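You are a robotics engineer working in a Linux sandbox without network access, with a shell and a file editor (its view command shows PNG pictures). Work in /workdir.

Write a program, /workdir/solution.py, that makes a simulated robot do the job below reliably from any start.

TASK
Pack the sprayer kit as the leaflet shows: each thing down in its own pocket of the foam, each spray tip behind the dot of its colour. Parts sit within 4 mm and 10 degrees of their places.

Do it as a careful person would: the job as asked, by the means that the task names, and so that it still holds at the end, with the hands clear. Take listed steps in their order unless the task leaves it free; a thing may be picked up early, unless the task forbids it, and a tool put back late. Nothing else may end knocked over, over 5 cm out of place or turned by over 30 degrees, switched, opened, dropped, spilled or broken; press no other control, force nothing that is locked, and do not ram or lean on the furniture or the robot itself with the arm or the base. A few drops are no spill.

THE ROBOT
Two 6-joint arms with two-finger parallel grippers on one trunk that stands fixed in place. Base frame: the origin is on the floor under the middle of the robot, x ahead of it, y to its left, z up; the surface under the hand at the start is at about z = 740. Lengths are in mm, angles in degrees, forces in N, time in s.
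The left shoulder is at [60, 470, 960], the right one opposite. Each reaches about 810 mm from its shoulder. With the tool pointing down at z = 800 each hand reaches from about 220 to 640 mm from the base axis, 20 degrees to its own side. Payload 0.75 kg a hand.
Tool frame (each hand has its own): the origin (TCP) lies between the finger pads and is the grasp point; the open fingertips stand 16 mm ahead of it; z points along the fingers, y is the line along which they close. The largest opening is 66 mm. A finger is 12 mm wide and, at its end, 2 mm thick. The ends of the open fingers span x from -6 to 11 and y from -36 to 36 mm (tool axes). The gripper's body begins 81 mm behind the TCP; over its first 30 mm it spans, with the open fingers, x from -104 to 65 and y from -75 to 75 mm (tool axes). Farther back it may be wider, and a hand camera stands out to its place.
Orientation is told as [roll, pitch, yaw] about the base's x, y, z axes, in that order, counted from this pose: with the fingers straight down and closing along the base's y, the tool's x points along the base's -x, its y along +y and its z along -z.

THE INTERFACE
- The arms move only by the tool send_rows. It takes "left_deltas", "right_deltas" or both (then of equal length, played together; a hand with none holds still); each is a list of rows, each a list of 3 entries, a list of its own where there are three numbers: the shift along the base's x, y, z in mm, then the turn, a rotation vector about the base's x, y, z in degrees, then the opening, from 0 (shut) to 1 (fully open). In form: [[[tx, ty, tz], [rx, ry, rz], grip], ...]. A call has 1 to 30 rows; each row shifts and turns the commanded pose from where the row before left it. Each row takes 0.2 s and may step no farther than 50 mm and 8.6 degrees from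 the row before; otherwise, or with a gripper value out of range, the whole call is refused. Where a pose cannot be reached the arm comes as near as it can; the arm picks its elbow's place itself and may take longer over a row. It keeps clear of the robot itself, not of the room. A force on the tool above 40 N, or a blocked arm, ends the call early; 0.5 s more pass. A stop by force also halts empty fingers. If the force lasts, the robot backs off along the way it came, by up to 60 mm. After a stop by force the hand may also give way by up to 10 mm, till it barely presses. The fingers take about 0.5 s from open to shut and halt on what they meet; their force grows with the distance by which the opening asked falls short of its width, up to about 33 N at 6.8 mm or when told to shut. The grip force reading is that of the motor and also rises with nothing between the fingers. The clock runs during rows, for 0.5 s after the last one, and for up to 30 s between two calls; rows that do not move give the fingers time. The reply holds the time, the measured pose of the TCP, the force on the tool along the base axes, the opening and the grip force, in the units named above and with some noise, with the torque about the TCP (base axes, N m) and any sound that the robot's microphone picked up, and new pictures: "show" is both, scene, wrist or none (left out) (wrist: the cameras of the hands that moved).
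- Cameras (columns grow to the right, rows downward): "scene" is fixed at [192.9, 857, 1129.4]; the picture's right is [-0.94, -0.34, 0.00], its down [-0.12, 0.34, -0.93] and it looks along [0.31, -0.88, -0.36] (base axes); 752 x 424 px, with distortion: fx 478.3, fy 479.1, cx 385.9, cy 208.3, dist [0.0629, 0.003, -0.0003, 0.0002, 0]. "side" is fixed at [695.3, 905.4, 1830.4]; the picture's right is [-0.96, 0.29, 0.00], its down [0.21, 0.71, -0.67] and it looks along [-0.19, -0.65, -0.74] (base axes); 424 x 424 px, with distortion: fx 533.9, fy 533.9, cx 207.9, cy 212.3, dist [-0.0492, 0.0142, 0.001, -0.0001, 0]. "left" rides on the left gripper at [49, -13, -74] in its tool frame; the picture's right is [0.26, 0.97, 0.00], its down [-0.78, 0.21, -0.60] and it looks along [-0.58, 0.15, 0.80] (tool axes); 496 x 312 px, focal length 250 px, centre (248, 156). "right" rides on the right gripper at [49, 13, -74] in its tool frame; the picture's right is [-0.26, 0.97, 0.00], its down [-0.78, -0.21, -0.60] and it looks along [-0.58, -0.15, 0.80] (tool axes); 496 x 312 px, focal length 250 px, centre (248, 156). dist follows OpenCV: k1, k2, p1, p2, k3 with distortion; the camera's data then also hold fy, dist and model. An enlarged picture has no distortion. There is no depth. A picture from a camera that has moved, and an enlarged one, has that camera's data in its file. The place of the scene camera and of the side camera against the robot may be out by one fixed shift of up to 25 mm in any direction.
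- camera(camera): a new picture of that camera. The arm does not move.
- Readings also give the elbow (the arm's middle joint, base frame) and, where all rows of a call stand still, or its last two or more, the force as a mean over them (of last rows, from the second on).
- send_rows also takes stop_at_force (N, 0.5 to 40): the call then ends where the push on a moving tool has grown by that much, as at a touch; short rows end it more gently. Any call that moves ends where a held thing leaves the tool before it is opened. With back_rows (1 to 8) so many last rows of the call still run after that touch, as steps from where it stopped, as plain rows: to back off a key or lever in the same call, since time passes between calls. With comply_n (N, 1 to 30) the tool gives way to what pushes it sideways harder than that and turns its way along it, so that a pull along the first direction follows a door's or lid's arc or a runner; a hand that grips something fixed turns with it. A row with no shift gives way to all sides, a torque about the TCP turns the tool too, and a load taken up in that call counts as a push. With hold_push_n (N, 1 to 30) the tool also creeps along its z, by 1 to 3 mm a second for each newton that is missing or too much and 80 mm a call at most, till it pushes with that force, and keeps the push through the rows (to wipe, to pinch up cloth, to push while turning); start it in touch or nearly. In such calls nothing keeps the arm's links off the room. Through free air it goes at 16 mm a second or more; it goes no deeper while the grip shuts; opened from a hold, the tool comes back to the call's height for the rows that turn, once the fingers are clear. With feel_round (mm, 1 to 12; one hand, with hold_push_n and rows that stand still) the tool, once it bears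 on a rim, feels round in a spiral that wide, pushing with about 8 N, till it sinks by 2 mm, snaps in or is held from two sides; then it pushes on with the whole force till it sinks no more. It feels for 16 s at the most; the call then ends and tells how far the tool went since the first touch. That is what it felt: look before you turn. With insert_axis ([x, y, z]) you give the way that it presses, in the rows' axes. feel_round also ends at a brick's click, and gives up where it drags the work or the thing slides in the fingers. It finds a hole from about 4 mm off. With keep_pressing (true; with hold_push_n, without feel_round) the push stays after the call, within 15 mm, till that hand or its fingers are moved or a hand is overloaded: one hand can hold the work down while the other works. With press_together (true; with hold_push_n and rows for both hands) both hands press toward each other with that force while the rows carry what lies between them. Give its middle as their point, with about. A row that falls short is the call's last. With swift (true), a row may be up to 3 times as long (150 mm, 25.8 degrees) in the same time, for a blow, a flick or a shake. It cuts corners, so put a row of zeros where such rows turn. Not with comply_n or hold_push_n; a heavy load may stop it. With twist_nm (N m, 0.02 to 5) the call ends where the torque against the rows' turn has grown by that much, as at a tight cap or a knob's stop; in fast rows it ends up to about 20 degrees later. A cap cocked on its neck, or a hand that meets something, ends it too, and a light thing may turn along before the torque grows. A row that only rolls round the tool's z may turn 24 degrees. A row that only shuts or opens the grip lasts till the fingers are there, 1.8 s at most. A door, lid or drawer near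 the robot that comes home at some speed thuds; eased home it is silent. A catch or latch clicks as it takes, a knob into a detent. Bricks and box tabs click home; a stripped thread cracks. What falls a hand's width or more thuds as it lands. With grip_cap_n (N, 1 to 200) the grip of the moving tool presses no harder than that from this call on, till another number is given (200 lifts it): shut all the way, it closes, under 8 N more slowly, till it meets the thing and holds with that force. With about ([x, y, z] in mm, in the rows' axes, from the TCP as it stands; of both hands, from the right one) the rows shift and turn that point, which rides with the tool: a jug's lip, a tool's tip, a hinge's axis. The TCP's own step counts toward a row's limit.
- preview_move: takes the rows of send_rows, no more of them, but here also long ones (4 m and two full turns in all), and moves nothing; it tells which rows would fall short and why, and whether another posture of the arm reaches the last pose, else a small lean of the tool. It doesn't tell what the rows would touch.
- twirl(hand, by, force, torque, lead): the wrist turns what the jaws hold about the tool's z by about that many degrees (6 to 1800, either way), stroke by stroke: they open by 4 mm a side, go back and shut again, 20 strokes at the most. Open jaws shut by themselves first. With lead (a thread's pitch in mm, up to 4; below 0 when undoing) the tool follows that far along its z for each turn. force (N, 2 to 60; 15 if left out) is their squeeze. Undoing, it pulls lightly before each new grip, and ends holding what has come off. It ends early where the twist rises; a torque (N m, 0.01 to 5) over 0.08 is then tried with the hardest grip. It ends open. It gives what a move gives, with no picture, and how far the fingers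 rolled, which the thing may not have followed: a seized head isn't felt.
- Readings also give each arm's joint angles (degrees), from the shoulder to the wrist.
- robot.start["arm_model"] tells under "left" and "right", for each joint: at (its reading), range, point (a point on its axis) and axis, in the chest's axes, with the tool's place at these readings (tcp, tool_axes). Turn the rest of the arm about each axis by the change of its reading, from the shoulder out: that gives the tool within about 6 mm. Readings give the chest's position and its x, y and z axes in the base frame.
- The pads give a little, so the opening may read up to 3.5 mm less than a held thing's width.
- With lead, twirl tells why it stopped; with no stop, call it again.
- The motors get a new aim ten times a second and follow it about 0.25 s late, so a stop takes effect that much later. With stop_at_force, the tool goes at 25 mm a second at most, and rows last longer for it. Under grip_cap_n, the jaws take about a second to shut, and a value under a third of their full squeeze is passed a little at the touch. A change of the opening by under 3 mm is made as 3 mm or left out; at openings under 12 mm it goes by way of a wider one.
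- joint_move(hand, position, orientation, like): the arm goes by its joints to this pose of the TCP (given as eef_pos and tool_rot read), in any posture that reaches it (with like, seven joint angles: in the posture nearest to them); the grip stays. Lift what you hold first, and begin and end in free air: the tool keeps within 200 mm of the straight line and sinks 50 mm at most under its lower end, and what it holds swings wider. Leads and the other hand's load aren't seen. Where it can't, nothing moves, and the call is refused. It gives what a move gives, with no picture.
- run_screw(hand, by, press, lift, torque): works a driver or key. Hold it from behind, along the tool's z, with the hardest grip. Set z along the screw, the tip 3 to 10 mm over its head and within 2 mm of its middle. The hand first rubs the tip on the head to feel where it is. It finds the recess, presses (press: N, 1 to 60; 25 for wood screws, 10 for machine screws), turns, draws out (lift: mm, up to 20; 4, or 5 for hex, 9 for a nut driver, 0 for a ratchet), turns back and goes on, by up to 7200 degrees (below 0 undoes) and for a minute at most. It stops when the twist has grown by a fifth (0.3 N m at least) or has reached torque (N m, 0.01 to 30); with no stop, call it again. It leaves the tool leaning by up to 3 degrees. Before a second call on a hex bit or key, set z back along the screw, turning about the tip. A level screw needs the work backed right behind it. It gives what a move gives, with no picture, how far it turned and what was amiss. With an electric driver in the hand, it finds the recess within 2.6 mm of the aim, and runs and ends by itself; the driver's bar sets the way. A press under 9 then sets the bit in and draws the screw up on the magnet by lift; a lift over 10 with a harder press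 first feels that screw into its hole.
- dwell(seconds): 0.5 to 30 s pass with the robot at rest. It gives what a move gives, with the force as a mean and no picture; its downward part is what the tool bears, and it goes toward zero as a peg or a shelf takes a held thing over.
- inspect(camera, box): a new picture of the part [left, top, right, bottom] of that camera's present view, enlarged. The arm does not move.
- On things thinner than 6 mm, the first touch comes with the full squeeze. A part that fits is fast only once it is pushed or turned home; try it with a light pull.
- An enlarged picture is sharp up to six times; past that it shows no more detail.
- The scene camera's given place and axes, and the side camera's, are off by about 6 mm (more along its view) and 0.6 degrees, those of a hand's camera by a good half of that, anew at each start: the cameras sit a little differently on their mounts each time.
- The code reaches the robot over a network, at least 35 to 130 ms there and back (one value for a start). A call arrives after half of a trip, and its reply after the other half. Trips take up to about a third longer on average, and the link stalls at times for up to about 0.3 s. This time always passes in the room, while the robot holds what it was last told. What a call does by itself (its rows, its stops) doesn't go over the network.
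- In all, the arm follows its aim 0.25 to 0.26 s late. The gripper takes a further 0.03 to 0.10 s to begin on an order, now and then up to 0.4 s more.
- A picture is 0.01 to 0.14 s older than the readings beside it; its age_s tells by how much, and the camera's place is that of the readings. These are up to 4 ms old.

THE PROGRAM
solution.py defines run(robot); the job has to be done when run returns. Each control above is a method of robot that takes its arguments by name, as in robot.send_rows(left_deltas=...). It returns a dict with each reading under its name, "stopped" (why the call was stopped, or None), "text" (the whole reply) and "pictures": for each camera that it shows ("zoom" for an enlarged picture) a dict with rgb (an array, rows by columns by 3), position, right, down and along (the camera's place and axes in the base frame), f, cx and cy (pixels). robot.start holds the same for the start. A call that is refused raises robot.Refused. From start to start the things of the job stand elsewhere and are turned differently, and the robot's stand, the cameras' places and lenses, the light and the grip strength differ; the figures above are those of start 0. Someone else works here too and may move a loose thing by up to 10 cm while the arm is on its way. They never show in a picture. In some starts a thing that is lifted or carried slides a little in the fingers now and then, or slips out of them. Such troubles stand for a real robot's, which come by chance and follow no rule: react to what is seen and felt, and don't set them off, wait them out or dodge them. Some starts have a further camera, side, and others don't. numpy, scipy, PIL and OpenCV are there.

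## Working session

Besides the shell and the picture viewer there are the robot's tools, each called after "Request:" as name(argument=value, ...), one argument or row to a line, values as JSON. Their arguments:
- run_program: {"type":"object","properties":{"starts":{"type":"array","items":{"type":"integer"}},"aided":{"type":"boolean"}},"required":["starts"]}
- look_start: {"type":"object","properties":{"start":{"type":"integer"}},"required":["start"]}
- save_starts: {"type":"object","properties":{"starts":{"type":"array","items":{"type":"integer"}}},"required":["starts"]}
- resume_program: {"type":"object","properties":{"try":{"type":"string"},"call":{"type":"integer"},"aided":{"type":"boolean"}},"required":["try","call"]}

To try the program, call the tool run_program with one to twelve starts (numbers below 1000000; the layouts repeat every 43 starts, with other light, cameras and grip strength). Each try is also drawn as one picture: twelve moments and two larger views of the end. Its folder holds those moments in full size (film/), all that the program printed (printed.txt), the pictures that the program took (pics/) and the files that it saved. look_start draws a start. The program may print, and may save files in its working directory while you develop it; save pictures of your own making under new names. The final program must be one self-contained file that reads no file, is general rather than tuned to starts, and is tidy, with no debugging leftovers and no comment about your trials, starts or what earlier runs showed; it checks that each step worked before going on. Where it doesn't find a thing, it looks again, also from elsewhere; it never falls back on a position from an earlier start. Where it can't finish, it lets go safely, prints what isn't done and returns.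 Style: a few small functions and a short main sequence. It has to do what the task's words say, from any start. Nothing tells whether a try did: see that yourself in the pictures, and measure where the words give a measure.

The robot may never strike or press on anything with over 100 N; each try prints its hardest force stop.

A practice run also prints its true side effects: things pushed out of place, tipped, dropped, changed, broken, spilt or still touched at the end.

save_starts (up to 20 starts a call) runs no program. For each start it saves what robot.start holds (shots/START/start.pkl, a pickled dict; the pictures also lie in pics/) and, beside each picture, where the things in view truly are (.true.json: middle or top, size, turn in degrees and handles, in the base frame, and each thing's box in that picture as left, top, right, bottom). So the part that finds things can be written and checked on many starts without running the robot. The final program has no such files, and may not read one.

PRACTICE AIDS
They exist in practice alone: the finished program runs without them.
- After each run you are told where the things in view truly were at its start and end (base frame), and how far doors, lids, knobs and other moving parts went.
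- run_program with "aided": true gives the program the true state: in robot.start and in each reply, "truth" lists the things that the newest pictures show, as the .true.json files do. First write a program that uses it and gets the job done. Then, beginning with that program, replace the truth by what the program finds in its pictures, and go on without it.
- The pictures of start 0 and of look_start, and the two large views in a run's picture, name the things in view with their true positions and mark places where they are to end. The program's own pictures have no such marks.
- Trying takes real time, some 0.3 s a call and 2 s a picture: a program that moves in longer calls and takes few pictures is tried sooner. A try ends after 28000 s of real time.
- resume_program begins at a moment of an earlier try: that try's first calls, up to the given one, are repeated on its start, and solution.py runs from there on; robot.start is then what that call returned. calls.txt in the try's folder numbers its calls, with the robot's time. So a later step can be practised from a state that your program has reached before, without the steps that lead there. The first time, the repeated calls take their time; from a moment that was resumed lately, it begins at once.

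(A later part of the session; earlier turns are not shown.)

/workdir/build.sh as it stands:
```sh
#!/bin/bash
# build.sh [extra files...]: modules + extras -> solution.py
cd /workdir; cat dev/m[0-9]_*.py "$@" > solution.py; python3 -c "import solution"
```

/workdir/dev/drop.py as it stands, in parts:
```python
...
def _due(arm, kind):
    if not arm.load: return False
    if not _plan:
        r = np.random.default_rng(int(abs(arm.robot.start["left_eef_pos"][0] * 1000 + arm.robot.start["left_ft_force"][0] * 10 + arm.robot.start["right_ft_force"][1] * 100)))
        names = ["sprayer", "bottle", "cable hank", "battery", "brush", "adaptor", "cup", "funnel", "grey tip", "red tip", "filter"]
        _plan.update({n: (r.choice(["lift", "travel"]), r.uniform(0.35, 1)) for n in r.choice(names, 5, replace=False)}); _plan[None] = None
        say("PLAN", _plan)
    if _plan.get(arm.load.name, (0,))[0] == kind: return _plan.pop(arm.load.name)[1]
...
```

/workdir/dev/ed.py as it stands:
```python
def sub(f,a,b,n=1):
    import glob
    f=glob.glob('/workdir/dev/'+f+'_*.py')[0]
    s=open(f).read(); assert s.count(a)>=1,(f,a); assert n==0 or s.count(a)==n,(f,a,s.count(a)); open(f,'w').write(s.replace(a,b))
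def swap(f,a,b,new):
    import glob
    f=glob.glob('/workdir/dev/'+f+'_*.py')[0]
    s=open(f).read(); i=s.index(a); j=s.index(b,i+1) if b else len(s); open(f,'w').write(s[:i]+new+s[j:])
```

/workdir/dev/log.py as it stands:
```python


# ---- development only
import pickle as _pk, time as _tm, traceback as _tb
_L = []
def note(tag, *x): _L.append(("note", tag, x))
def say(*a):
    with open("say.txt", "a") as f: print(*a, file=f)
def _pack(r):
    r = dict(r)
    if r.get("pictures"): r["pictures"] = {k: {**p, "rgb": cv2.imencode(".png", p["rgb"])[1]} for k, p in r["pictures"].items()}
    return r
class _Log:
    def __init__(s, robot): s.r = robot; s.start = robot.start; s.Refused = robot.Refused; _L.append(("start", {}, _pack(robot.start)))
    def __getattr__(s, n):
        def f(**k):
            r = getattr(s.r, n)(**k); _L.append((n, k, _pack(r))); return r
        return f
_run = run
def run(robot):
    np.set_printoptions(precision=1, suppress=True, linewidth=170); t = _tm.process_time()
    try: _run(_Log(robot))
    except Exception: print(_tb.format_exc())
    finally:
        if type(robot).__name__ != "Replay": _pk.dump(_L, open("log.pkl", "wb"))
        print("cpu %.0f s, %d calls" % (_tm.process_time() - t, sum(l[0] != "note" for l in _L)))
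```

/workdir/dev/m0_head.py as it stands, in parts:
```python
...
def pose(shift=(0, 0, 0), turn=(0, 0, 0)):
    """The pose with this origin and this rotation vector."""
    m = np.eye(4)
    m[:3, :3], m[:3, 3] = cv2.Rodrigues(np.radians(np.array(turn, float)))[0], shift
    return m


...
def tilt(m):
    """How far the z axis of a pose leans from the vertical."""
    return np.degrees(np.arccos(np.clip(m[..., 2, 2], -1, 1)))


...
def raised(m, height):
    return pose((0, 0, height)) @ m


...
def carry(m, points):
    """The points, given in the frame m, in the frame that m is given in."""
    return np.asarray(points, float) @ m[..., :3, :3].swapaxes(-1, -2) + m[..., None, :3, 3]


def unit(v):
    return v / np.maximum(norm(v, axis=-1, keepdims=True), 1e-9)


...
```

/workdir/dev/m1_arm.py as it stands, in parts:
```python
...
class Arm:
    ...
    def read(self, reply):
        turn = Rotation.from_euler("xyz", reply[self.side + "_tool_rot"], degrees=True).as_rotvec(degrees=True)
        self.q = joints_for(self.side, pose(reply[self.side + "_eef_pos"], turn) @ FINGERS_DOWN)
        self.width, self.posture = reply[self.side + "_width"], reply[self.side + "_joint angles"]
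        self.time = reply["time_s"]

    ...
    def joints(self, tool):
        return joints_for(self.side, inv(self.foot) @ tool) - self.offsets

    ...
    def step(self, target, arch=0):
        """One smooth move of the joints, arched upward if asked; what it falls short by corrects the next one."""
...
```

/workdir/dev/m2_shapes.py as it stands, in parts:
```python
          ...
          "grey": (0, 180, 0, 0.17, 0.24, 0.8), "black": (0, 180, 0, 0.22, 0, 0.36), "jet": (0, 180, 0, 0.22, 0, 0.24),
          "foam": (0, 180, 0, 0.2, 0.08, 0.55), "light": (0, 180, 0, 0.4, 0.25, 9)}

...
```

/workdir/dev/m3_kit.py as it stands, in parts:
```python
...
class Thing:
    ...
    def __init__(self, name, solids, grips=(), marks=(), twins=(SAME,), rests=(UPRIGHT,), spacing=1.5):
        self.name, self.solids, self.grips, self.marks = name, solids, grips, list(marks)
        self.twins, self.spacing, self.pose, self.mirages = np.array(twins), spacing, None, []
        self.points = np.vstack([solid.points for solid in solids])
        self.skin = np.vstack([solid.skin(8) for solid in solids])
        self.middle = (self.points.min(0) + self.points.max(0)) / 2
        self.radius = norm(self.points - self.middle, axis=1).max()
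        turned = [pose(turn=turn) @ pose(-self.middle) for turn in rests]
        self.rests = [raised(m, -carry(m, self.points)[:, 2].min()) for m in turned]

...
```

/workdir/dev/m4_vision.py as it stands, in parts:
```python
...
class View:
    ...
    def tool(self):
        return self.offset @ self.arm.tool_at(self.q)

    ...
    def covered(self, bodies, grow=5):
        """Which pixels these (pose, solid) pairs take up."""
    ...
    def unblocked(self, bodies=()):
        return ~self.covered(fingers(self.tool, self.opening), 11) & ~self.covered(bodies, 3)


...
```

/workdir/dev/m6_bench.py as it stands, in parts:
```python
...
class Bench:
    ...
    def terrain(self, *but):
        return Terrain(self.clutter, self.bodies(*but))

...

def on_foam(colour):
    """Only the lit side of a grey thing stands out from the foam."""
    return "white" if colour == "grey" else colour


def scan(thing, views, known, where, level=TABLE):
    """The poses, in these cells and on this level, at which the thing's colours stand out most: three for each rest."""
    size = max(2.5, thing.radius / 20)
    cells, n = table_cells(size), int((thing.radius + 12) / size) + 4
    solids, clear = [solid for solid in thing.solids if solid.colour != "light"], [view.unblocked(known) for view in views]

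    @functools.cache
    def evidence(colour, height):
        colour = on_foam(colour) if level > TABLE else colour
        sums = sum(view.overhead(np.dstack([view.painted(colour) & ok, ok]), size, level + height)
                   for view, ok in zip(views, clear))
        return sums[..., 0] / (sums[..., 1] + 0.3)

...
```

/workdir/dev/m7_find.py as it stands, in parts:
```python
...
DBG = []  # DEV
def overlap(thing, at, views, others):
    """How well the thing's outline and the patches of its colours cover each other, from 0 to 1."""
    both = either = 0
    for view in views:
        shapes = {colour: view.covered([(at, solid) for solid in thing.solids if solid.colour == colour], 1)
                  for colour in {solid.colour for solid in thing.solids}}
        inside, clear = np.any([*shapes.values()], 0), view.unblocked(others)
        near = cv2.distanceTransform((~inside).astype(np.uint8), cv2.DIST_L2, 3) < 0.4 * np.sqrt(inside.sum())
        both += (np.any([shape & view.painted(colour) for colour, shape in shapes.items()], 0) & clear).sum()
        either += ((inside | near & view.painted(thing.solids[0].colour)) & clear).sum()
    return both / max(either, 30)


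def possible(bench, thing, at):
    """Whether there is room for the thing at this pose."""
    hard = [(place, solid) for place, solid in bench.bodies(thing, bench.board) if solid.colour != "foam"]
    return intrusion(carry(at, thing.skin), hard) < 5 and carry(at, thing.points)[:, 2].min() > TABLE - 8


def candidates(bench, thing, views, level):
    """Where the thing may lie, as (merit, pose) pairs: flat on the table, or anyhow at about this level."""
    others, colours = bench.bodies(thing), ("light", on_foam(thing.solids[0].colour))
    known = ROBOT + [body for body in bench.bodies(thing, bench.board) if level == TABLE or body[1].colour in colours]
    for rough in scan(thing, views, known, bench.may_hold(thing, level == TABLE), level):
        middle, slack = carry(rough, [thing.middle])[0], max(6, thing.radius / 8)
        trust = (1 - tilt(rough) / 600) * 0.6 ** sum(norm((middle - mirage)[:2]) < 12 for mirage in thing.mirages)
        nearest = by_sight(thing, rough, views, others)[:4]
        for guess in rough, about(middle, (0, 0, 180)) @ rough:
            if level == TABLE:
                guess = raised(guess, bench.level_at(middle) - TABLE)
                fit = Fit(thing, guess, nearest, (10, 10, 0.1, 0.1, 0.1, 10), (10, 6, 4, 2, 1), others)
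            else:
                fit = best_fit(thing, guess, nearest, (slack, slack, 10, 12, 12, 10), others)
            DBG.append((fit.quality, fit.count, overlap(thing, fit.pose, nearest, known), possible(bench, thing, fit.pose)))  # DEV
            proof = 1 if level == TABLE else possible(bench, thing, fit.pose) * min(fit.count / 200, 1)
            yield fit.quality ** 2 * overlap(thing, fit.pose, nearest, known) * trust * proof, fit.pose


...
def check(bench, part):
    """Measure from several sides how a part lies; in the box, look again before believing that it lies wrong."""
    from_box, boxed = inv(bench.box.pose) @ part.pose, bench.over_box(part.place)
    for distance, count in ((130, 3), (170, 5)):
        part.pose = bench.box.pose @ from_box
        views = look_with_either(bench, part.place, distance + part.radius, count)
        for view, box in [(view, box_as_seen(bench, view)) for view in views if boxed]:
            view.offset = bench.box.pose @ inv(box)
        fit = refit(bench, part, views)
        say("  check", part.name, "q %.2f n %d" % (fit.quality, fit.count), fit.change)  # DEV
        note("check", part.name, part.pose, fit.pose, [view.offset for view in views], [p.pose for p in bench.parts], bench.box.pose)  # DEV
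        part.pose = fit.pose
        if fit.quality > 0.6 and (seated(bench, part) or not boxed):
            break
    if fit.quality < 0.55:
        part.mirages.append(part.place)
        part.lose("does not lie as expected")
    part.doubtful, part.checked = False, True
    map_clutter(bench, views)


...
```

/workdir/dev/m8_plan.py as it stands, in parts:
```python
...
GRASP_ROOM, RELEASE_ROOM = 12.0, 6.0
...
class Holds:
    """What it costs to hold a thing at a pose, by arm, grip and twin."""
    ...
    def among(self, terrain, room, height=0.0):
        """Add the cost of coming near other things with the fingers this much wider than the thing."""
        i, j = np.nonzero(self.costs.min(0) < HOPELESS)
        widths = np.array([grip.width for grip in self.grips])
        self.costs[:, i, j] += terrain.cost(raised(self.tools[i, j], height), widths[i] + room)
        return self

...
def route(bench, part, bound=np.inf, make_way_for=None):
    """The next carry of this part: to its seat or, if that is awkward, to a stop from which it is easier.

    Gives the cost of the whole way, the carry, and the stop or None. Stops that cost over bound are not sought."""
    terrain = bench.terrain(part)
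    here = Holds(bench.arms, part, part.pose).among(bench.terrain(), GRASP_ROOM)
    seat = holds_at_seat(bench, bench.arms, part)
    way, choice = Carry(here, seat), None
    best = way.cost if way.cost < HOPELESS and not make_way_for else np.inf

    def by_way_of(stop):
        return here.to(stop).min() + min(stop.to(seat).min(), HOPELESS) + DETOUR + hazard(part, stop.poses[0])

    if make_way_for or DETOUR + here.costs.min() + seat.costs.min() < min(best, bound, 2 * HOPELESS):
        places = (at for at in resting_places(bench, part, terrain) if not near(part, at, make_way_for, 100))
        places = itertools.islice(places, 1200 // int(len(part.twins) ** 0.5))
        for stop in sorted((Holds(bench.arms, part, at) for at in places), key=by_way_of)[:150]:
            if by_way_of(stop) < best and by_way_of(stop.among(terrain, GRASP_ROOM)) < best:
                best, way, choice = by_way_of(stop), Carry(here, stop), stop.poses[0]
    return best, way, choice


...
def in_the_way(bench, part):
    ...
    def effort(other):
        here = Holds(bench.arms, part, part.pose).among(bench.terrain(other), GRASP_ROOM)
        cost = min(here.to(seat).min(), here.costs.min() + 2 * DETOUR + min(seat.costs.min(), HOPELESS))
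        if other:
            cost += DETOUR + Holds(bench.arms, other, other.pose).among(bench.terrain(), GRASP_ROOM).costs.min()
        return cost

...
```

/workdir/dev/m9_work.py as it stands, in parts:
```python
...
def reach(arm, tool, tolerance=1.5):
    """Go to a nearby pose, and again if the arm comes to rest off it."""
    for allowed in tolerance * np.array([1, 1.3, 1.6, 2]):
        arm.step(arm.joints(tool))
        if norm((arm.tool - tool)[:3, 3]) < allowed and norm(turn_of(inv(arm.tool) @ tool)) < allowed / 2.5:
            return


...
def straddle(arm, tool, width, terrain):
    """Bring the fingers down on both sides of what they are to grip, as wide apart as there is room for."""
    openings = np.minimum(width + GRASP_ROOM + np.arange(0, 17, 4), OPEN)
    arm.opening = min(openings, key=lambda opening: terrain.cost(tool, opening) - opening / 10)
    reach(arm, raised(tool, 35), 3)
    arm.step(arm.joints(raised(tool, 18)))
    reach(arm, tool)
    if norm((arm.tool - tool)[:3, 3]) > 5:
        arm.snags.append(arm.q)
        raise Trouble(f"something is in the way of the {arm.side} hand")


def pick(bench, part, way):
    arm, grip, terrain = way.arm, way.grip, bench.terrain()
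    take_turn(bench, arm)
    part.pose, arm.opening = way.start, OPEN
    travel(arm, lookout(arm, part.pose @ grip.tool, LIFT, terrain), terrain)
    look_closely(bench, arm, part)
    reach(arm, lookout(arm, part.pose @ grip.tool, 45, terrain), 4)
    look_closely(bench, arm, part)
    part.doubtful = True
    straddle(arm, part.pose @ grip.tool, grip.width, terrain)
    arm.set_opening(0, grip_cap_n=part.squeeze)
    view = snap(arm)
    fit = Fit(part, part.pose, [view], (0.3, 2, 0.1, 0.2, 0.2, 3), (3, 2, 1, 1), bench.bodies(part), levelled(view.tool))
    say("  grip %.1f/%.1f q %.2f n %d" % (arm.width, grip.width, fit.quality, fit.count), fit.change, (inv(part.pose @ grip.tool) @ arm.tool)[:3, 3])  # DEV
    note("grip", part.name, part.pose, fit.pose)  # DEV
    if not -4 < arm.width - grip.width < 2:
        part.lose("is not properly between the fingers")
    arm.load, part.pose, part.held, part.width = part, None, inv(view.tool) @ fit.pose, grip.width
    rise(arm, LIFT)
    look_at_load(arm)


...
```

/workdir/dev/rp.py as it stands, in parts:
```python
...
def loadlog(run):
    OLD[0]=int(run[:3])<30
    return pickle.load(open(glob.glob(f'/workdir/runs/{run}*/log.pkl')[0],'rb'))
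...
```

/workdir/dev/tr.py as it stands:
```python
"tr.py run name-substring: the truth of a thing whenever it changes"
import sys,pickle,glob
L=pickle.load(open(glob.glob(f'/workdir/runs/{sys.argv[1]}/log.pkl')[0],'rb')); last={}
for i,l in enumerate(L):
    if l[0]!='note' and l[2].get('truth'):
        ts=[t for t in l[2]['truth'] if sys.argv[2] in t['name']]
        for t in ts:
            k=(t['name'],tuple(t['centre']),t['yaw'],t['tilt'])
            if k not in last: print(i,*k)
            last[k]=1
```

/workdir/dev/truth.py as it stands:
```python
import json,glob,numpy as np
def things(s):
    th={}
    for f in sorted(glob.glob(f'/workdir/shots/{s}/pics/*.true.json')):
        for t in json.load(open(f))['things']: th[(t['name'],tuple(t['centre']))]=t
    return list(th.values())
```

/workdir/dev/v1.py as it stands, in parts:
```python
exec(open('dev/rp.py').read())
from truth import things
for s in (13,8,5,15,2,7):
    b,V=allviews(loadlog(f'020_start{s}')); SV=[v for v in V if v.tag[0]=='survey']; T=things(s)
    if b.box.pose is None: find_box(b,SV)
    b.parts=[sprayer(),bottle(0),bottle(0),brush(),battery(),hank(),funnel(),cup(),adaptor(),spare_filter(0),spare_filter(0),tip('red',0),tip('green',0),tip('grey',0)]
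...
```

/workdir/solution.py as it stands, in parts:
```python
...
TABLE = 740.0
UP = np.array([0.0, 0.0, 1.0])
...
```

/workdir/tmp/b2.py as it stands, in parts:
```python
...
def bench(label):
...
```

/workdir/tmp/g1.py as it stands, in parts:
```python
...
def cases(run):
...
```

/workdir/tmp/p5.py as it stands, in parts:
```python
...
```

View /workdir/tmp/m.png

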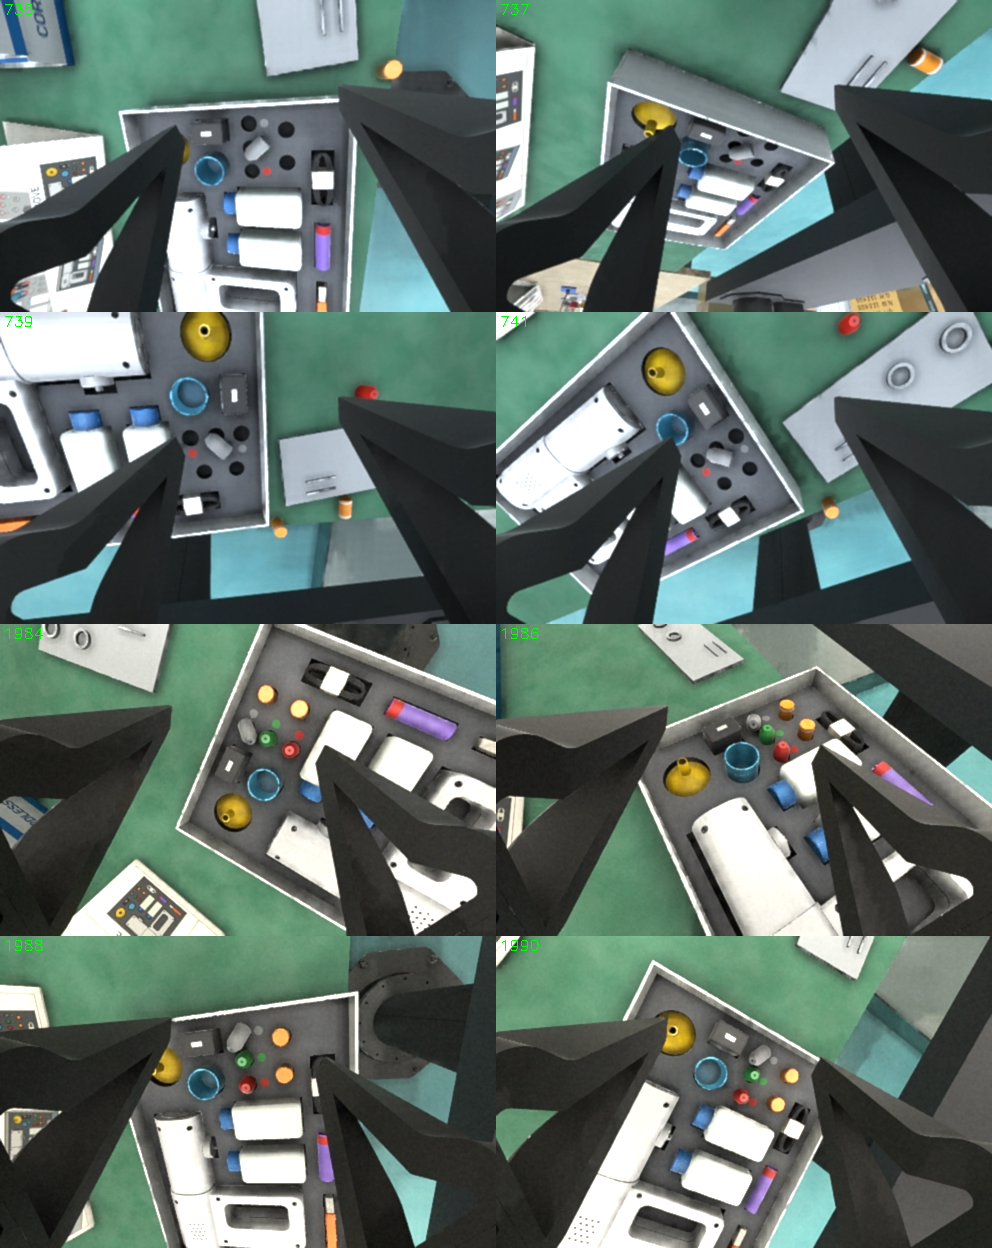

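```bash
cd /workdir; python3 - <<'E'
exec(open('dev/ed.py').read())
swap('m6','def on_foam','def scan(','''def shade(colour, height):
    """What a colour is told by at this height: of a grey thing, only the lit side stands out from the foam."""
    return "pale" if colour == "grey" and height > TABLE + 30 else colour


''')
sub('m6','''        colour = on_foam(colour) if level > TABLE else colour
''','''        colour = shade(colour, level + height)
''')
sub('m2','''          "foam": (0, 180, 0, 0.2, 0.08, 0.55), "light": (0, 180, 0, 0.4, 0.25, 9)}''','''          "pale": (0, 180, 0, 0.17, 0.43, 0.9), "foam": (0, 180, 0, 0.2, 0.08, 0.55),
          "light": (0, 180, 0, 0.4, 0.25, 9)}''')
swap('m7','def overlap','def possible','''def overlap(thing, at, views, others):
    """How well the thing's outline and the patches of its colours cover each other, from 0 to 1."""
    both = either = 0
    for view in views:
        painted = {solid.colour: view.painted(shade(solid.colour, at[2, 3])) for solid in thing.solids}
        shapes = {colour: view.covered([(at, solid) for solid in thing.solids if solid.colour == colour], 1)
                  for colour in painted}
        inside, clear = np.any([*shapes.values()], 0), view.unblocked(others)
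        near = cv2.distanceTransform((~inside).astype(np.uint8), cv2.DIST_L2, 3) < 0.4 * np.sqrt(inside.sum())
        both += (np.any([shapes[colour] & painted[colour] for colour in painted], 0) & clear).sum()
        either += ((inside | near & painted[thing.colour]) & clear).sum()
    return both / max(either, 30)


''')
sub('m7','''        painted = {solid.colour: view.painted(shade(solid.colour, at[2, 3])) for solid in thing.solids}
''','''        painted = {colour: view.painted(shade(colour, height)) for colour in {solid.colour for solid in thing.solids}}
''')
sub('m7','''    both = either = 0
''','''    both, either, height = 0, 0, carry(at, [thing.middle])[0, 2]
''')
sub('m7','("light", on_foam(thing.solids[0].colour))','("light", "white" if thing.colour == "grey" else thing.colour)')
sub('m3','''        self.points = np.vstack([solid.points for solid in solids])
''','''        self.colour, self.points = solids[0].colour, np.vstack([solid.points for solid in solids])
''')
# holds without the part's own overhang
sub('m8','here = Holds(bench.arms, part, part.pose).among(bench.terrain(), GRASP_ROOM)\n    seat','here = Holds(bench.arms, part, part.pose).among(terrain, GRASP_ROOM)\n    seat')
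sub('m8','.among(bench.terrain(other), GRASP_ROOM)','.among(bench.terrain(part, other), GRASP_ROOM)')
sub('m8','Holds(bench.arms, other, other.pose).among(bench.terrain(), GRASP_ROOM)','Holds(bench.arms, other, other.pose).among(bench.terrain(other), GRASP_ROOM)')
sub('m9','''    reach(arm, raised(tool, 35), 3)
    arm.step(arm.joints(raised(tool, 18)))
''','''    upward = unit(UP - tool[2, 1] * tool[:3, 1])
    reach(arm, pose(35 * upward) @ tool, 3)
    arm.step(arm.joints(pose(18 * upward) @ tool))
''')
sub('m9','straddle(arm, part.pose @ grip.tool, grip.width, terrain)','straddle(arm, part.pose @ grip.tool, grip.width, bench.terrain(part))')
E
(timeout 570 python3 tmp/g1.py 034_start49 grey 4 | cut -c7-170 | tr -s ' ') > tmp/o1.txt 2>&1 &
cat > tmp/q7.py <<'E'
exec(open('/workdir/tmp/g1.py').read().split("if __name__")[0])
L=loadlog('034_start50')
for i,b,p,views,T in cases('034_start50'):
    if p.name=='sprayer':
        p.pose=[l[2][2] for l in L if l[0]=='note' and l[1]=='check' and l[2][0]=='sprayer' and tilt(l[2][2])>20][0]
        c,w,st=route(b,p); print(p.place,tilt(p.pose),c,w.cost,w.arm.side,st is None,(w.start@w.grip.tool)[:3,:3].T); break
E
python3 tmp/q7.py; python3 tmp/p5.py 034_start53 031_start61 | grep -v '^ *\['; wait; cat tmp/o1.txt
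```

```text
[578.76 196.99 820.79] 26.9559077811783 21.05678855794046 21.05678855794046 left True [[ 0.83  0.51  0.21]
 [ 0.4  -0.82  0.41]
 [ 0.38 -0.26 -0.89]]
034_start53 adapt:r32/30  cpu 13
031_start61 batte:r83/26  cpu 20
49 742 grey tip 4 v | true 434,-118,786 -43.0 91 | good 0.40 yaw 153 tilt 94 [ 0.89 378. 0.59] | bad 0.15 [ 0.51 277. 0.57] OK 39s
49 779 grey tip 4 v | true 434,-118,786 -43.0 91 | good 0.10 yaw 13 tilt 31 [ 0.92 33. 0.69] | bad 0.23 [ 0.69 104. 0.58] FALSE 21s
49 894 grey tip 4 v | true 439,-120,784 -37.0 114 | good 0.35 yaw -114 tilt 112 [ 0.96 132. 0.67] | bad 0.25 [ 0.73 153. 0.6 ] OK 26s
49 1890 grey tip 4 v | true 456,-145,786 -40.0 90 | good 0.34 yaw -155 tilt 102 [ 0.88 323. 0.52] | bad 0.19 [ 0.58 349. 0.55] OK 32s
49 1991 grey tip 4 v | true 404,-39,785 16.0 53 | good 0.29 yaw -0 tilt 52 [ 0.9 470. 0.37] | bad 0.18 [ 0.61 59. 0.5 ] OK 36s
```

```bash
cd /workdir; python3 dev/tr.py 034_start49 cordless | awk '{print}' | sed -n '1,60p' | awk 'NR%2==1' | cut -c1-70; grep -n "cost\|drag\|TROUBLE\|check spr" runs/034_start49/say.txt | sed -n '17,62p' | cut -c1-130
```

```text
0 cordless sprayer (567.0, 352.0, 764.0) -92.0 3
126 cordless sprayer (563.0, 353.0, 808.0) -92.0 2
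159 cordless sprayer (559.0, 355.0, 765.0) -93.0 3
165 cordless sprayer (475.0, 59.0, 866.0) -87.0 0
173 cordless sprayer (475.0, 59.0, 814.0) -87.0 0
175 cordless sprayer (473.0, 60.0, 807.0) -87.0 0
177 cordless sprayer (473.0, 61.0, 800.0) -87.0 1
179 cordless sprayer (475.0, 61.0, 796.0) -87.0 1
181 cordless sprayer (476.0, 59.0, 794.0) -87.0 1
183 cordless sprayer (478.0, 58.0, 792.0) -87.0 0
185 cordless sprayer (476.0, 60.0, 788.0) -87.0 0
187 cordless sprayer (476.0, 61.0, 786.0) -87.0 0
189 cordless sprayer (476.0, 60.0, 783.0) -86.0 0
191 cordless sprayer (476.0, 61.0, 777.0) -86.0 0
860 cordless sprayer (475.0, 59.0, 777.0) -86.0 0
864 cordless sprayer (470.0, 62.0, 777.0) -86.0 0
932 cordless sprayer (471.0, 61.0, 777.0) -86.0 1
936 cordless sprayer (470.0, 61.0, 844.0) -87.0 7
942 cordless sprayer (390.0, 42.0, 815.0) 8.0 17
944 cordless sprayer (391.0, 42.0, 816.0) 8.0 18
946 cordless sprayer (392.0, 42.0, 816.0) 8.0 19
949 cordless sprayer (393.0, 41.0, 817.0) 8.0 20
952 cordless sprayer (397.0, 38.0, 815.0) 7.0 27
955 cordless sprayer (404.0, 30.0, 818.0) 1.0 23
1001 cordless sprayer (396.0, 31.0, 811.0) -1.0 17
1063 cordless sprayer (396.0, 29.0, 811.0) -1.0 17
1139 cordless sprayer (395.0, 29.0, 811.0) -1.0 16
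1382 cordless sprayer (396.0, 30.0, 811.0) -1.0 16
1434 cordless sprayer (395.0, 33.0, 811.0) 0.0 17
1670 cordless sprayer (396.0, 32.0, 811.0) 0.0 17
153:cup right cost 2 total 2 lean 25  None
170:funnel right cost 2 total 2 lean 25  None
175:TROUBLE INJECTED drop of funnel travel 0.98 at [ 548. -113.  889.] 
181:grey tip right cost 2 total 2 lean 25  None
186:TROUBLE INJECTED drop of grey tip travel 0.89 at [ 450. -153.  875.] 
200:TROUBLE the grey tip does not lie as expected 
214:grey tip right cost 6698 total inf lean 66  None
215:TROUBLE there is no hold on the grey tip 
228:grey tip right cost 6656 total inf lean 52  None
229:TROUBLE there is no hold on the grey tip 
242:grey tip right cost 6715 total inf lean 48  None
243:TROUBLE there is no hold on the grey tip 
256:TROUBLE the grey tip does not lie as expected 
270:grey tip right cost 19 total 62 lean 40 ('stop', array([ 510., -188.,  740.]), 0) None
275:TROUBLE the right arm cannot reach that far 
276:TROUBLE the right arm cannot reach that far 
280:green tip right cost 2 total 2 lean 25  None
287:TROUBLE the box is not where it was 
301:TROUBLE the green tip does not go into its pocket 
315:TROUBLE the green tip does not go into its pocket 
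320:green tip right cost 2 total 2 lean 25  None
338:TROUBLE the green tip does not go into its pocket 
354:red tip right cost 2 total 2 lean 25  None
357:TROUBLE the red tip is not where it was 
361:red tip right cost 2 total 2 lean 25  None
378:filter right cost 3 total 3 lean 35  None
396:TROUBLE the filter does not go into its pocket 
415:filter right cost 5 total 48 lean 39 ('stop', array([ 530., -446.,  740.]), 0) None
423:filter right cost 2 total 2 lean 25  None
442:  check sprayer q 0.47 n 281 [-2.2 -2.1 -2.4 -1.6  0.2 -0.1 -0.6]
448:  check sprayer q 0.46 n 481 [-0.3 -1.8 -4.2 -4.7 -0.4  0.3  0.1]
449:TROUBLE the sprayer does not lie as expected 
455:  check sprayer q 0.84 n 789 [-0.1 -0.6 -5.9  0.2 10.5 -0.9  0.5]
461:  check sprayer q 0.87 n 1493 [ 0.1 -0.6 -5.9 -0.2 10.1 -0.9  0.4]
462:sprayer left cost 21 total 66 lean 21 ('stop', array([536. , 368.4, 737.2]), 3) None
469:  check sprayer q 0.92 n 912 [ 1.3  0.2  1.2  0.   0.3 -0.9  0.3]
470:sprayer left cost 4 total 4 lean 28  None
485:  check sprayer q 0.95 n 603 [ 2.  -0.2  1.   0.  -0.4  0.2  0.1]
534:TROUBLE the grey tip does not lie as expected 
548:grey tip right cost 552 total 664 lean 40 ('stop', array([ 526.6, -434.4,  749. ]), 90) None
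549:drag [-60.  103.9   0. ] left cost 2 [-177.5  -75.8   65. ]
551:grey tip left cost 235 total 278 lean 40 ('stop', array([546., 308., 740.]), 0) None
554:TROUBLE the left arm was stopped: stopped in row 5 (left hand): the force on the tool passed its limit at 40 N (the readings a
567:TROUBLE the grey tip does not lie as expected 
581:grey tip left cost 1021 total inf lean 73  None
582:drag [ -0. -40.   0.] left cost 0 [-177.5   15.    64.5]
```

```bash
cd /workdir; python3 - <<'E'
exec(open('dev/ed.py').read())
sub('m7','''    if fit.quality < 0.55:
''','''    if fit.quality < 0.55 or boxed and not possible(bench, part, part.pose):
''')
s=open('dev/drop.py').read()
s=s.replace('r.choice(["lift", "travel"]), r.uniform(0.35, 1)) for n in r.choice(names, 5, replace=False)','"travel", r.uniform(0.35, 0.95)) for n in r.choice(names, 6, replace=False)')
open('dev/drop.py','w').write(s)
E
./build.sh dev/log.py dev/drop.py
```

```text
(no output)
```

Request:
run_program(
  starts=[96,93,92,97],
  aided=true,
)

```text
start 96: the program ran to its end; ended at 3133 s after 1460 calls; force stops 0; side effects: none; picture: runs/035_start96/film.png
truly, at the start (base frame, mm): kit box middle [425.0, -27.0, 772.0], turned -89.0 degrees; cordless sprayer middle [532.0, 334.0, 764.0], turned -109.0 degrees; refill bottle middle [481.0, 273.0, 762.0], turned -108.0 degrees; refill bottle middle [280.0, 229.0, 762.0], turned -150.0 degrees; cleaning brush middle [312.0, 455.0, 748.0], turned -19.0 degrees; spare battery middle [516.0, -394.0, 749.0], turned -12.0 degrees; banded cable hank middle [365.0, 214.0, 749.0], turned 100.0 degrees; small funnel middle [422.0, -516.0, 762.0], turned 172.0 degrees; dosing cup middle [597.0, -476.0, 761.0], turned 145.0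 degrees; charging adaptor middle [617.0, -273.0, 761.0], turned 19.0 degrees; spray tip middle [503.0, -333.0, 755.0], turned -96.0 degrees; spray tip middle [418.0, -366.0, 755.0], turned -169.0 degrees; spray tip middle [408.0, -318.0, 755.0], turned -104.0 degrees; spare filter middle [432.0, -239.0, 756.0], turned 6.0 degrees; spare filter middle [525.0, -253.0, 756.0], turned -79.0 degrees; kitting board middle [328.0, -360.0, 746.0], turned -90.0 degrees
truly, at the end (base frame, mm): kit box middle [423.0, -24.0, 772.0], turned -87.0 degrees; cordless sprayer middle [443.0, 26.0, 777.0], turned -87.0 degrees; refill bottle middle [395.0, -14.0, 777.0], turned -88.0 degrees; refill bottle middle [398.0, -75.0, 777.0], turned -87.0 degrees; cleaning brush middle [314.0, 82.0, 778.0], turned -87.0 degrees; spare battery middle [320.0, -22.0, 777.0], turned -87.0 degrees; banded cable hank middle [325.0, -113.0, 778.0], turned 91.0 degrees; small funnel middle [516.0, -146.0, 780.0], turned -3.0 degrees; dosing cup middle [459.0, -126.0, 778.0], turned -73.0 degrees; charging adaptor middle [458.0, -171.0, 778.0], turned -88.0 degrees; spray tip middle [409.0, -118.0, 780.0], turned -88.0 degrees; spray tip middle [410.0, -150.0, 780.0], turned -171.0 degrees; spray tip middle [412.0, -180.0, 780.0], turned -101.0 degrees; spare filter middle [365.0, -133.0, 780.0], turned 94.0 degrees; spare filter middle [367.0, -173.0, 780.0], turned -96.0 degrees; kitting board middle [328.0, -360.0, 746.0], turned -90.0 degrees
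INJECTED drop of sprayer travel 0.64 at [504. 137. 881.]
the bottle is not where it was
the cable hank is not where it was
INJECTED drop of cable hank travel 0.40 at [428. 103. 869.]
the cable hank is not to be seen
the right arm was stopped: stopped in row 10 (right hand): the held thing left the tool; the commanded pose is now the measured one
INJECTED drop of brush travel 0.54 at [376. 249. 867.]
the cup needs a second look
INJECTED drop of cup travel 0.76 at [ 473. -217.  889.]
INJECTED drop of funnel travel 0.56 at [ 486. -337.  873.]
the funnel is not properly between the fingers
the red tip needs a second look
INJECTED drop of filter travel 0.82 at [ 347. -170.  893.]
the filter does not go into its pocket
Done: each part was seen to lie in its pocket.
cpu 735 s, 1461 calls

start 93: the program ran to its end; ended at 4648 s after 2107 calls; force stops 5, the hardest at 48 N; side effects: none; picture: runs/035_start93/film.png
truly, at the start (base frame, mm): kit box middle [482.0, 4.0, 772.0], turned -94.0 degrees; cordless sprayer middle [569.0, 343.0, 764.0], turned -97.0 degrees; refill bottle middle [477.0, 276.0, 762.0], turned -95.0 degrees; refill bottle middle [357.0, 251.0, 762.0], turned 91.0 degrees; cleaning brush middle [479.0, 510.0, 748.0], turned -30.0 degrees; spare battery middle [417.0, -482.0, 749.0], turned 28.0 degrees; banded cable hank middle [411.0, 374.0, 749.0], turned -110.0 degrees; small funnel middle [583.0, -245.0, 762.0], turned -88.0 degrees; dosing cup middle [586.0, -466.0, 761.0], turned 71.0 degrees; charging adaptor middle [669.0, -246.0, 761.0], turned -154.0 degrees; spray tip middle [473.0, -257.0, 755.0], turned -105.0 degrees; spray tip middle [533.0, -341.0, 755.0], turned -85.0 degrees; spray tip middle [526.0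, -262.0, 755.0], turned 12.0 degrees; spare filter middle [466.0, -346.0, 756.0], turned -46.0 degrees; spare filter middle [605.0, -405.0, 756.0], turned 46.0 degrees; kitting board middle [378.0, -310.0, 746.0], turned -90.0 degrees
truly, at the end (base frame, mm): kit box middle [490.0, -6.0, 772.0], turned -90.0 degrees; cordless sprayer middle [515.0, 43.0, 777.0], turned -90.0 degrees; refill bottle middle [463.0, 7.0, 777.0], turned -110.0 degrees; refill bottle middle [461.0, -56.0, 777.0], turned -89.0 degrees; cleaning brush middle [387.0, 105.0, 778.0], turned -91.0 degrees; spare battery middle [387.0, 2.0, 777.0], turned -90.0 degrees; banded cable hank middle [388.0, -91.0, 781.0], turned -93.0 degrees; small funnel middle [577.0, -132.0, 780.0], turned -150.0 degrees; dosing cup middle [519.0, -109.0, 778.0], turned 96.0 degrees; charging adaptor middle [518.0, -153.0, 778.0], turned -90.0 degrees; spray tip middle [471.0, -100.0, 780.0], turned -69.0 degrees; spray tip middle [471.0, -131.0, 780.0], turned -74.0 degrees; spray tip middle [470.0, -160.0, 780.0], turned 177.0 degrees; spare filter middle [427.0, -111.0, 780.0], turned -89.0 degrees; spare filter middle [426.0, -151.0, 780.0], turned 18.0 degrees; kitting board middle [378.0, -310.0, 746.0], turned -90.0 degrees
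INJECTED drop of sprayer travel 0.38 at [564. 248. 870.]
INJECTED drop of bottle travel 0.95 at [453.  34. 880.]
something is in the way of the right hand
something is in the way of the right hand
something is in the way of the right hand
something is in the way of the right hand
the box is not where it was
the bottle does not lie as expected
INJECTED drop of cable hank travel 0.35 at [439. 217. 864.]
the cable hank does not lie as expected
the cable hank does not lie as expected
the cable hank does not lie as expected
the cable hank does not lie as expected
the cable hank is not to be seen
the cable hank is not properly between the fingers
the cable hank does not lie as expected
INJECTED drop of cup travel 0.53 at [ 576. -275.  871.]
the filter needs a second look
INJECTED drop of funnel travel 0.35 at [ 585. -200.  877.]
the funnel is not properly between the fingers
INJECTED drop of red tip travel 0.61 at [ 487. -161.  875.]
the right arm was stopped: stopped in row 16 (right hand): the force on the tool passed its limit at 40 N (the readings are from after the stop); the commanded pose is now the measured one
the right arm was stopped: stopped in row 20 (right hand): the force on the tool passed its limit at 40 N (the readings are from after the stop); the commanded pose is now the measured one
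the cable hank is not properly between the fingers
the cable hank does not lie as expected
the right arm was stopped: it cannot get there
the right arm was stopped: stopped in row 10 (right hand): the force on the tool passed its limit at 40 N (the readings are from after the stop); the commanded pose is now the measured one
the right arm was stopped: stopped in row 9 (right hand): the force on the tool passed its limit at 40 N (the readings are from after the stop); the commanded pose is now the measured one
the cable hank is not properly between the fingers
the cable hank is not properly between the fingers
something is in the way of the right hand
something is in the way of the right hand
the cable hank is not properly between the fingers
the right arm was stopped: stopped in row 4 (right hand): the force on the tool passed its limit at 48 N (the readings are from after the stop); the commanded pose is now the measured one
Not done: not known to lie in its pocket: cable hank
cpu 994 s, 2108 calls

start 92: the program ran to its end; ended at 2639 s after 1273 calls; force stops 0; side effects: none; picture: runs/035_start92/film.png
truly, at the start (base frame, mm): kit box middle [454.0, 9.0, 772.0], turned -87.0 degrees; cordless sprayer middle [567.0, 352.0, 764.0], turned -92.0 degrees; refill bottle middle [521.0, 291.0, 762.0], turned -87.0 degrees; refill bottle middle [351.0, 261.0, 762.0], turned -90.0 degrees; cleaning brush middle [310.0, 401.0, 748.0], turned -94.0 degrees; spare battery middle [451.0, -378.0, 757.0], turned -87.0 degrees; banded cable hank middle [384.0, 382.0, 749.0], turned -130.0 degrees; small funnel middle [655.0, -248.0, 762.0], turned -60.0 degrees; dosing cup middle [565.0, -294.0, 761.0], turned 33.0 degrees; charging adaptor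 middle [569.0, -471.0, 761.0], turned 53.0 degrees; spray tip middle [487.0, -311.0, 755.0], turned -35.0 degrees; spray tip middle [536.0, -367.0, 755.0], turned -60.0 degrees; spray tip middle [545.0, -227.0, 755.0], turned -86.0 degrees; spare filter middle [293.0, -204.0, 756.0], turned 76.0 degrees; spare filter middle [314.0, -311.0, 749.0], turned 97.0 degrees; kitting board middle [391.0, -317.0, 746.0], turned -81.0 degrees
truly, at the end (base frame, mm): kit box middle [455.0, 12.0, 772.0], turned -85.0 degrees; cordless sprayer middle [473.0, 65.0, 777.0], turned -85.0 degrees; refill bottle middle [432.0, -39.0, 777.0], turned -86.0 degrees; refill bottle middle [427.0, 23.0, 777.0], turned -85.0 degrees; cleaning brush middle [345.0, 115.0, 778.0], turned -84.0 degrees; spare battery middle [353.0, 13.0, 777.0], turned -85.0 degrees; banded cable hank middle [360.0, -80.0, 778.0], turned -85.0 degrees; small funnel middle [553.0, -105.0, 780.0], turned -106.0 degrees; dosing cup middle [494.0, -86.0, 778.0], turned -83.0 degrees; charging adaptor middle [606.0, -334.0, 753.0], turned -172.0 degrees; spray tip middle [445.0, -82.0, 780.0], turned -34.0 degrees; spray tip middle [447.0, -112.0, 780.0], turned -43.0 degrees; spray tip middle [450.0, -143.0, 780.0], turned -54.0 degrees; spare filter middle [402.0, -97.0, 780.0], turned -14.0 degrees; spare filter middle [405.0, -137.0, 780.0], turned 148.0 degrees; kitting board middle [391.0, -317.0, 746.0], turned -81.0 degrees
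INJECTED drop of adaptor travel 0.46 at [ 563. -314.  873.]
there is no hold on the adaptor
there is no hold on the adaptor
there is no hold on the adaptor
there is no hold on the adaptor
there is no hold on the adaptor
there is no hold on the adaptor
there is no hold on the adaptor
INJECTED drop of cup travel 0.57 at [ 532. -174.  871.]
INJECTED drop of funnel travel 0.41 at [ 613. -187.  876.]
the grey tip is not where it was
INJECTED drop of grey tip travel 0.51 at [ 480. -239.  865.]
INJECTED drop of red tip travel 0.67 at [ 454. -164.  866.]
INJECTED drop of filter travel 0.73 at [ 352. -121.  865.]
there is no hold on the adaptor
there is no hold on the adaptor
there is no hold on the adaptor
there is no hold on the adaptor
there is no hold on the adaptor
there is no hold on the adaptor
there is no hold on the adaptor
there is no hold on the adaptor
Not done: not known to lie in its pocket: adaptor
cpu 541 s, 1274 calls

start 97: the program ran to its end; ended at 2938 s after 1423 calls; force stops 0; side effects: none; picture: runs/035_start97/film.png
truly, at the start (base frame, mm): kit box middle [511.0, 13.0, 772.0], turned -92.0 degrees; cordless sprayer middle [558.0, 389.0, 764.0], turned -94.0 degrees; refill bottle middle [492.0, 281.0, 762.0], turned -115.0 degrees; refill bottle middle [354.0, 293.0, 762.0], turned -110.0 degrees; cleaning brush middle [358.0, 391.0, 748.0], turned 90.0 degrees; spare battery middle [320.0, -142.0, 749.0], turned 83.0 degrees; banded cable hank middle [355.0, 544.0, 749.0], turned 43.0 degrees; small funnel middle [576.0, -234.0, 762.0], turned 162.0 degrees; dosing cup middle [581.0, -410.0, 761.0], turned 170.0 degrees; charging adaptor middle [586.0, -311.0, 761.0], turned -26.0 degrees; spray tip middle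 [497.0, -348.0, 755.0], turned -116.0 degrees; spray tip middle [507.0, -399.0, 755.0], turned -62.0 degrees; spray tip middle [486.0, -260.0, 755.0], turned -58.0 degrees; spare filter middle [440.0, -456.0, 756.0], turned -23.0 degrees; spare filter middle [644.0, -373.0, 756.0], turned 155.0 degrees; kitting board middle [378.0, -310.0, 746.0], turned -90.0 degrees
truly, at the end (base frame, mm): kit box middle [505.0, 16.0, 772.0], turned -92.0 degrees; cordless sprayer middle [530.0, 65.0, 777.0], turned -92.0 degrees; refill bottle middle [478.0, 28.0, 777.0], turned 166.0 degrees; refill bottle middle [475.0, -34.0, 777.0], turned -92.0 degrees; cleaning brush middle [406.0, 129.0, 778.0], turned -93.0 degrees; spare battery middle [401.0, 27.0, 777.0], turned -92.0 degrees; banded cable hank middle [398.0, -65.0, 778.0], turned -93.0 degrees; small funnel middle [587.0, -113.0, 780.0], turned -133.0 degrees; dosing cup middle [531.0, -87.0, 778.0], turned -56.0 degrees; charging adaptor middle [473.0, -88.0, 804.0], turned -102.0 degrees; spray tip middle [482.0, -74.0, 783.0], turned 20.0 degrees; spray tip middle [481.0, -110.0, 782.0], turned 64.0 degrees; spray tip middle [481.0, -137.0, 780.0], turned -131.0 degrees; spare filter middle [437.0, -127.0, 780.0], turned 137.0 degrees; spare filter middle [438.0, -86.0, 780.0], turned 122.0 degrees; kitting board middle [378.0, -310.0, 746.0], turned -90.0 degrees
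INJECTED drop of sprayer travel 0.47 at [578. 240. 875.]
the bottle is not where it was
INJECTED drop of bottle travel 0.62 at [525. 106. 878.]
INJECTED drop of adaptor travel 0.82 at [ 535. -176.  873.]
the adaptor does not lie as expected
the adaptor is not to be seen
the adaptor does not go into its pocket
the adaptor does not go into its pocket
INJECTED drop of cup travel 0.37 at [ 583. -300.  870.]
the grey tip needs a second look
INJECTED drop of red tip travel 0.69 at [ 491. -173.  867.]
INJECTED drop of filter travel 0.79 at [ 489. -141.  872.]
Done: each part was seen to lie in its pocket.
cpu 709 s, 1424 calls
```

```bash
cd /workdir; grep -n "adaptor" runs/035_start97/say.txt | cut -c1-140; python3 dev/tr.py 035_start97 adaptor | awk '{k=$4 $5 $6; if(k!=p) print; p=k}' | cut -c1-70 | awk 'NR<12 || NR%6==0' | head -40
```

```text
10:  find adaptor 0.68 (array([ 582. , -315.7,  761. ]), 0) [0.68, 0.68, 0.01, 0.01, 0.01, 0.01]
21:PLAN {np.str_('adaptor'): ('travel', 0.8230219883114952), np.str_('bottle'): ('travel', 0.6212109308390217), np.str_('red tip'): ('travel
155:adaptor right cost 4 total 4 lean 25  None
160:TROUBLE INJECTED drop of adaptor travel 0.82 at [ 535. -176.  873.] 
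161:  find adaptor 0.43 (array([ 269.5, -104.2,  760. ]), 90) [0.43, 0.43, 0.28, 0.23, 0.18, 0.18]
163:  check adaptor q 0.45 n 54 [-2.3 -1.5 -2.5  0.1 -3.3 -0.7  0.1]
165:  check adaptor q 0.38 n 110 [-1.1  0.1 -1.4 -2.  -1.3  0.3 -0.3]
166:TROUBLE the adaptor does not lie as expected 
167:  find adaptor 0.09 (array([400.6,  67.3, 799.6]), 36) [0.09, 0.09, 0.08, 0.08, 0.06, 0.05]
168:  find adaptor 0.14 (array([ 554.8, -199.8,  760. ]), 90) [0.14, 0.14, 0.14, 0.14, 0.12, 0.11]
169:TROUBLE the adaptor is not to be seen 
170:  find adaptor 0.06 (array([376.7, -97.6, 794.8]), 106) [0.06, 0.05, 0.05, 0.04, 0.04, 0.04]
171:  find adaptor 0.48 (array([ 557.8, -194.6,  752.9]), 90) [0.48, 0.33, 0.15, 0.14, 0.14, 0.14]
173:  check adaptor q 0.90 n 169 [ 0.1  1.7 -0.2 -0.7 -0.2 -0.1  0.2]
174:adaptor right cost 29 total 29 lean 57  None
192:TROUBLE the adaptor does not go into its pocket 
206:TROUBLE the adaptor does not go into its pocket 
210:  check adaptor q 0.93 n 274 [ 0.3  0.5 -0.2 -0.2 -0.4  0.4 -0.3]
211:adaptor right cost 4 total 4 lean 25  None
227:  check adaptor q 1.00 n 66 [ 0.4  0.   0.2 -1.3 -0.2 -0.6  0.2]
427:  check adaptor q 1.00 n 69 [ 1.   0.9 -0.   1.1 -0.3  0.7  0.3]
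0 charging adaptor (586.0, -311.0, 761.0) -26.0 0
615 charging adaptor (584.0, -311.0, 838.0) -26.0 1
618 charging adaptor (548.0, -194.0, 865.0) 155.0 31
619 charging adaptor (541.0, -171.0, 855.0) 125.0 20
620 charging adaptor (561.0, -191.0, 761.0) 168.0 87
795 charging adaptor (564.0, -191.0, 761.0) 165.0 86
798 charging adaptor (562.0, -191.0, 836.0) 164.0 86
801 charging adaptor (523.0, -138.0, 885.0) -60.0 27
802 charging adaptor (524.0, -135.0, 889.0) -92.0 5
806 charging adaptor (523.0, -135.0, 818.0) -93.0 3
807 charging adaptor (521.0, -136.0, 818.0) -93.0 3
808 charging adaptor (521.0, -136.0, 819.0) -93.0 3
817 charging adaptor (521.0, -136.0, 799.0) -93.0 2
826 charging adaptor (521.0, -136.0, 814.0) -92.0 2
836 charging adaptor (523.0, -135.0, 814.0) -93.0 3
842 charging adaptor (522.0, -135.0, 802.0) -93.0 3
852 charging adaptor (520.0, -136.0, 817.0) -92.0 2
861 charging adaptor (521.0, -135.0, 812.0) -93.0 2
867 charging adaptor (520.0, -136.0, 801.0) -93.0 2
874 charging adaptor (426.0, -321.0, 915.0) -93.0 2
888 charging adaptor (522.0, -137.0, 806.0) -92.0 1
894 charging adaptor (523.0, -136.0, 798.0) -92.0 1
907 charging adaptor (522.0, -135.0, 815.0) -93.0 1
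913 charging adaptor (520.0, -134.0, 803.0) -93.0 1
921 charging adaptor (519.0, -134.0, 821.0) -92.0 2
929 charging adaptor (521.0, -138.0, 813.0) -93.0 0
935 charging adaptor (520.0, -138.0, 802.0) -93.0 0
943 charging adaptor (426.0, -321.0, 913.0) -94.0 3
953 charging adaptor (319.0, -123.0, 767.0) 121.0 1
988 charging adaptor (490.0, -130.0, 868.0) -68.0 10
1000 charging adaptor (525.0, -137.0, 798.0) -93.0 1
1006 charging adaptor (526.0, -135.0, 781.0) -93.0 2
1762 charging adaptor (527.0, -133.0, 779.0) -95.0 3
```

```bash
cd /workdir; cat tmp/v1.py | head -20; grep -n "adaptor" runs/035_start92/say.txt | cut -c1-140 | head -8; python3 dev/tr.py 035_start92 adaptor | tail -2; python3 dev/tr.py 035_start93 hank | awk '{k=$5 $6 $7; if(k!=p) print; p=k}' | cut -c1-70 | awk 'NR<14 || NR%8==0' | head -30
```

```text
import sys; sys.path.insert(0,'/workdir/dev')
from rp import *
run,name=sys.argv[1:3]; first=int(sys.argv[3]) if len(sys.argv)>3 else 0; N=int(sys.argv[4]) if len(sys.argv)>4 else 16
L=loadlog(run); b,V=allviews(L); P=allparts()[name]
ims=[]
for i,l in enumerate(L):
    if l[0]!='note' or l[1] not in('close','grip','held','check') or l[2][0]!=name: continue
    vs=[v for v in V if v.i<i]
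    if l[1]=='check':
        offs=l[2][3]
        for v,o in zip(vs[-len(offs):],offs):
            v.offset=o; ims.append(show(v,P,l[2][2],half=70,text='check %d'%v.i,box=l[2][5]))
    else: ims.append(show(vs[-1],P,l[2][2],half=110 if l[1]!='close' else 60,text='%s %d'%(l[1],vs[-1].i)))
print(len(ims))
sheet(ims[first:first+N],4)
10:  find adaptor 0.74 (array([ 572.2, -469. ,  761.1]), 0) [0.74, 0.74, 0.04, 0.04, 0.03, 0.03]
21:PLAN {np.str_('red tip'): ('travel', 0.6731455318504818), np.str_('filter'): ('travel', 0.7313343714663569), np.str_('funnel'): ('travel'
116:adaptor right cost 5 total 5 lean 20  None
121:TROUBLE INJECTED drop of adaptor travel 0.46 at [ 563. -314.  873.] 
122:  find adaptor 0.70 (array([ 608.4, -331.8,  752.8]), 90) [0.7, 0.7, 0.1, 0.1, 0.04, 0.04]
124:  check adaptor q 0.90 n 339 [-0.2  0.   0.2 -0.3 -0.   0.7 -0.3]
125:adaptor right cost 5760 total inf lean 45  None
126:TROUBLE there is no hold on the adaptor 
826 charging adaptor (606.0, -334.0, 753.0) -45.0 90
828 charging adaptor (606.0, -334.0, 753.0) -172.0 90
0 banded cable hank (411.0, 374.0, 749.0) -110.0 0
670 banded cable hank (412.0, 373.0, 749.0) -110.0 0
673 banded cable hank (411.0, 375.0, 833.0) -110.0 0
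676 banded cable hank (442.0, 216.0, 847.0) -45.0 34
677 banded cable hank (476.0, 214.0, 752.0) -35.0 90
692 banded cable hank (545.0, 284.0, 752.0) -17.0 90
1007 banded cable hank (545.0, 282.0, 755.0) -19.0 75
1010 banded cable hank (545.0, 284.0, 753.0) -19.0 82
1011 banded cable hank (546.0, 285.0, 752.0) -19.0 90
2088 banded cable hank (545.0, 286.0, 753.0) -19.0 99
2091 banded cable hank (545.0, 284.0, 753.0) -19.0 94
2092 banded cable hank (545.0, 283.0, 752.0) -19.0 90
2213 banded cable hank (546.0, 286.0, 754.0) -22.0 78
2248 banded cable hank (547.0, 289.0, 835.0) -23.0 113
2264 banded cable hank (391.0, -91.0, 799.0) -93.0 91
2277 banded cable hank (390.0, -90.0, 781.0) -94.0 90
```

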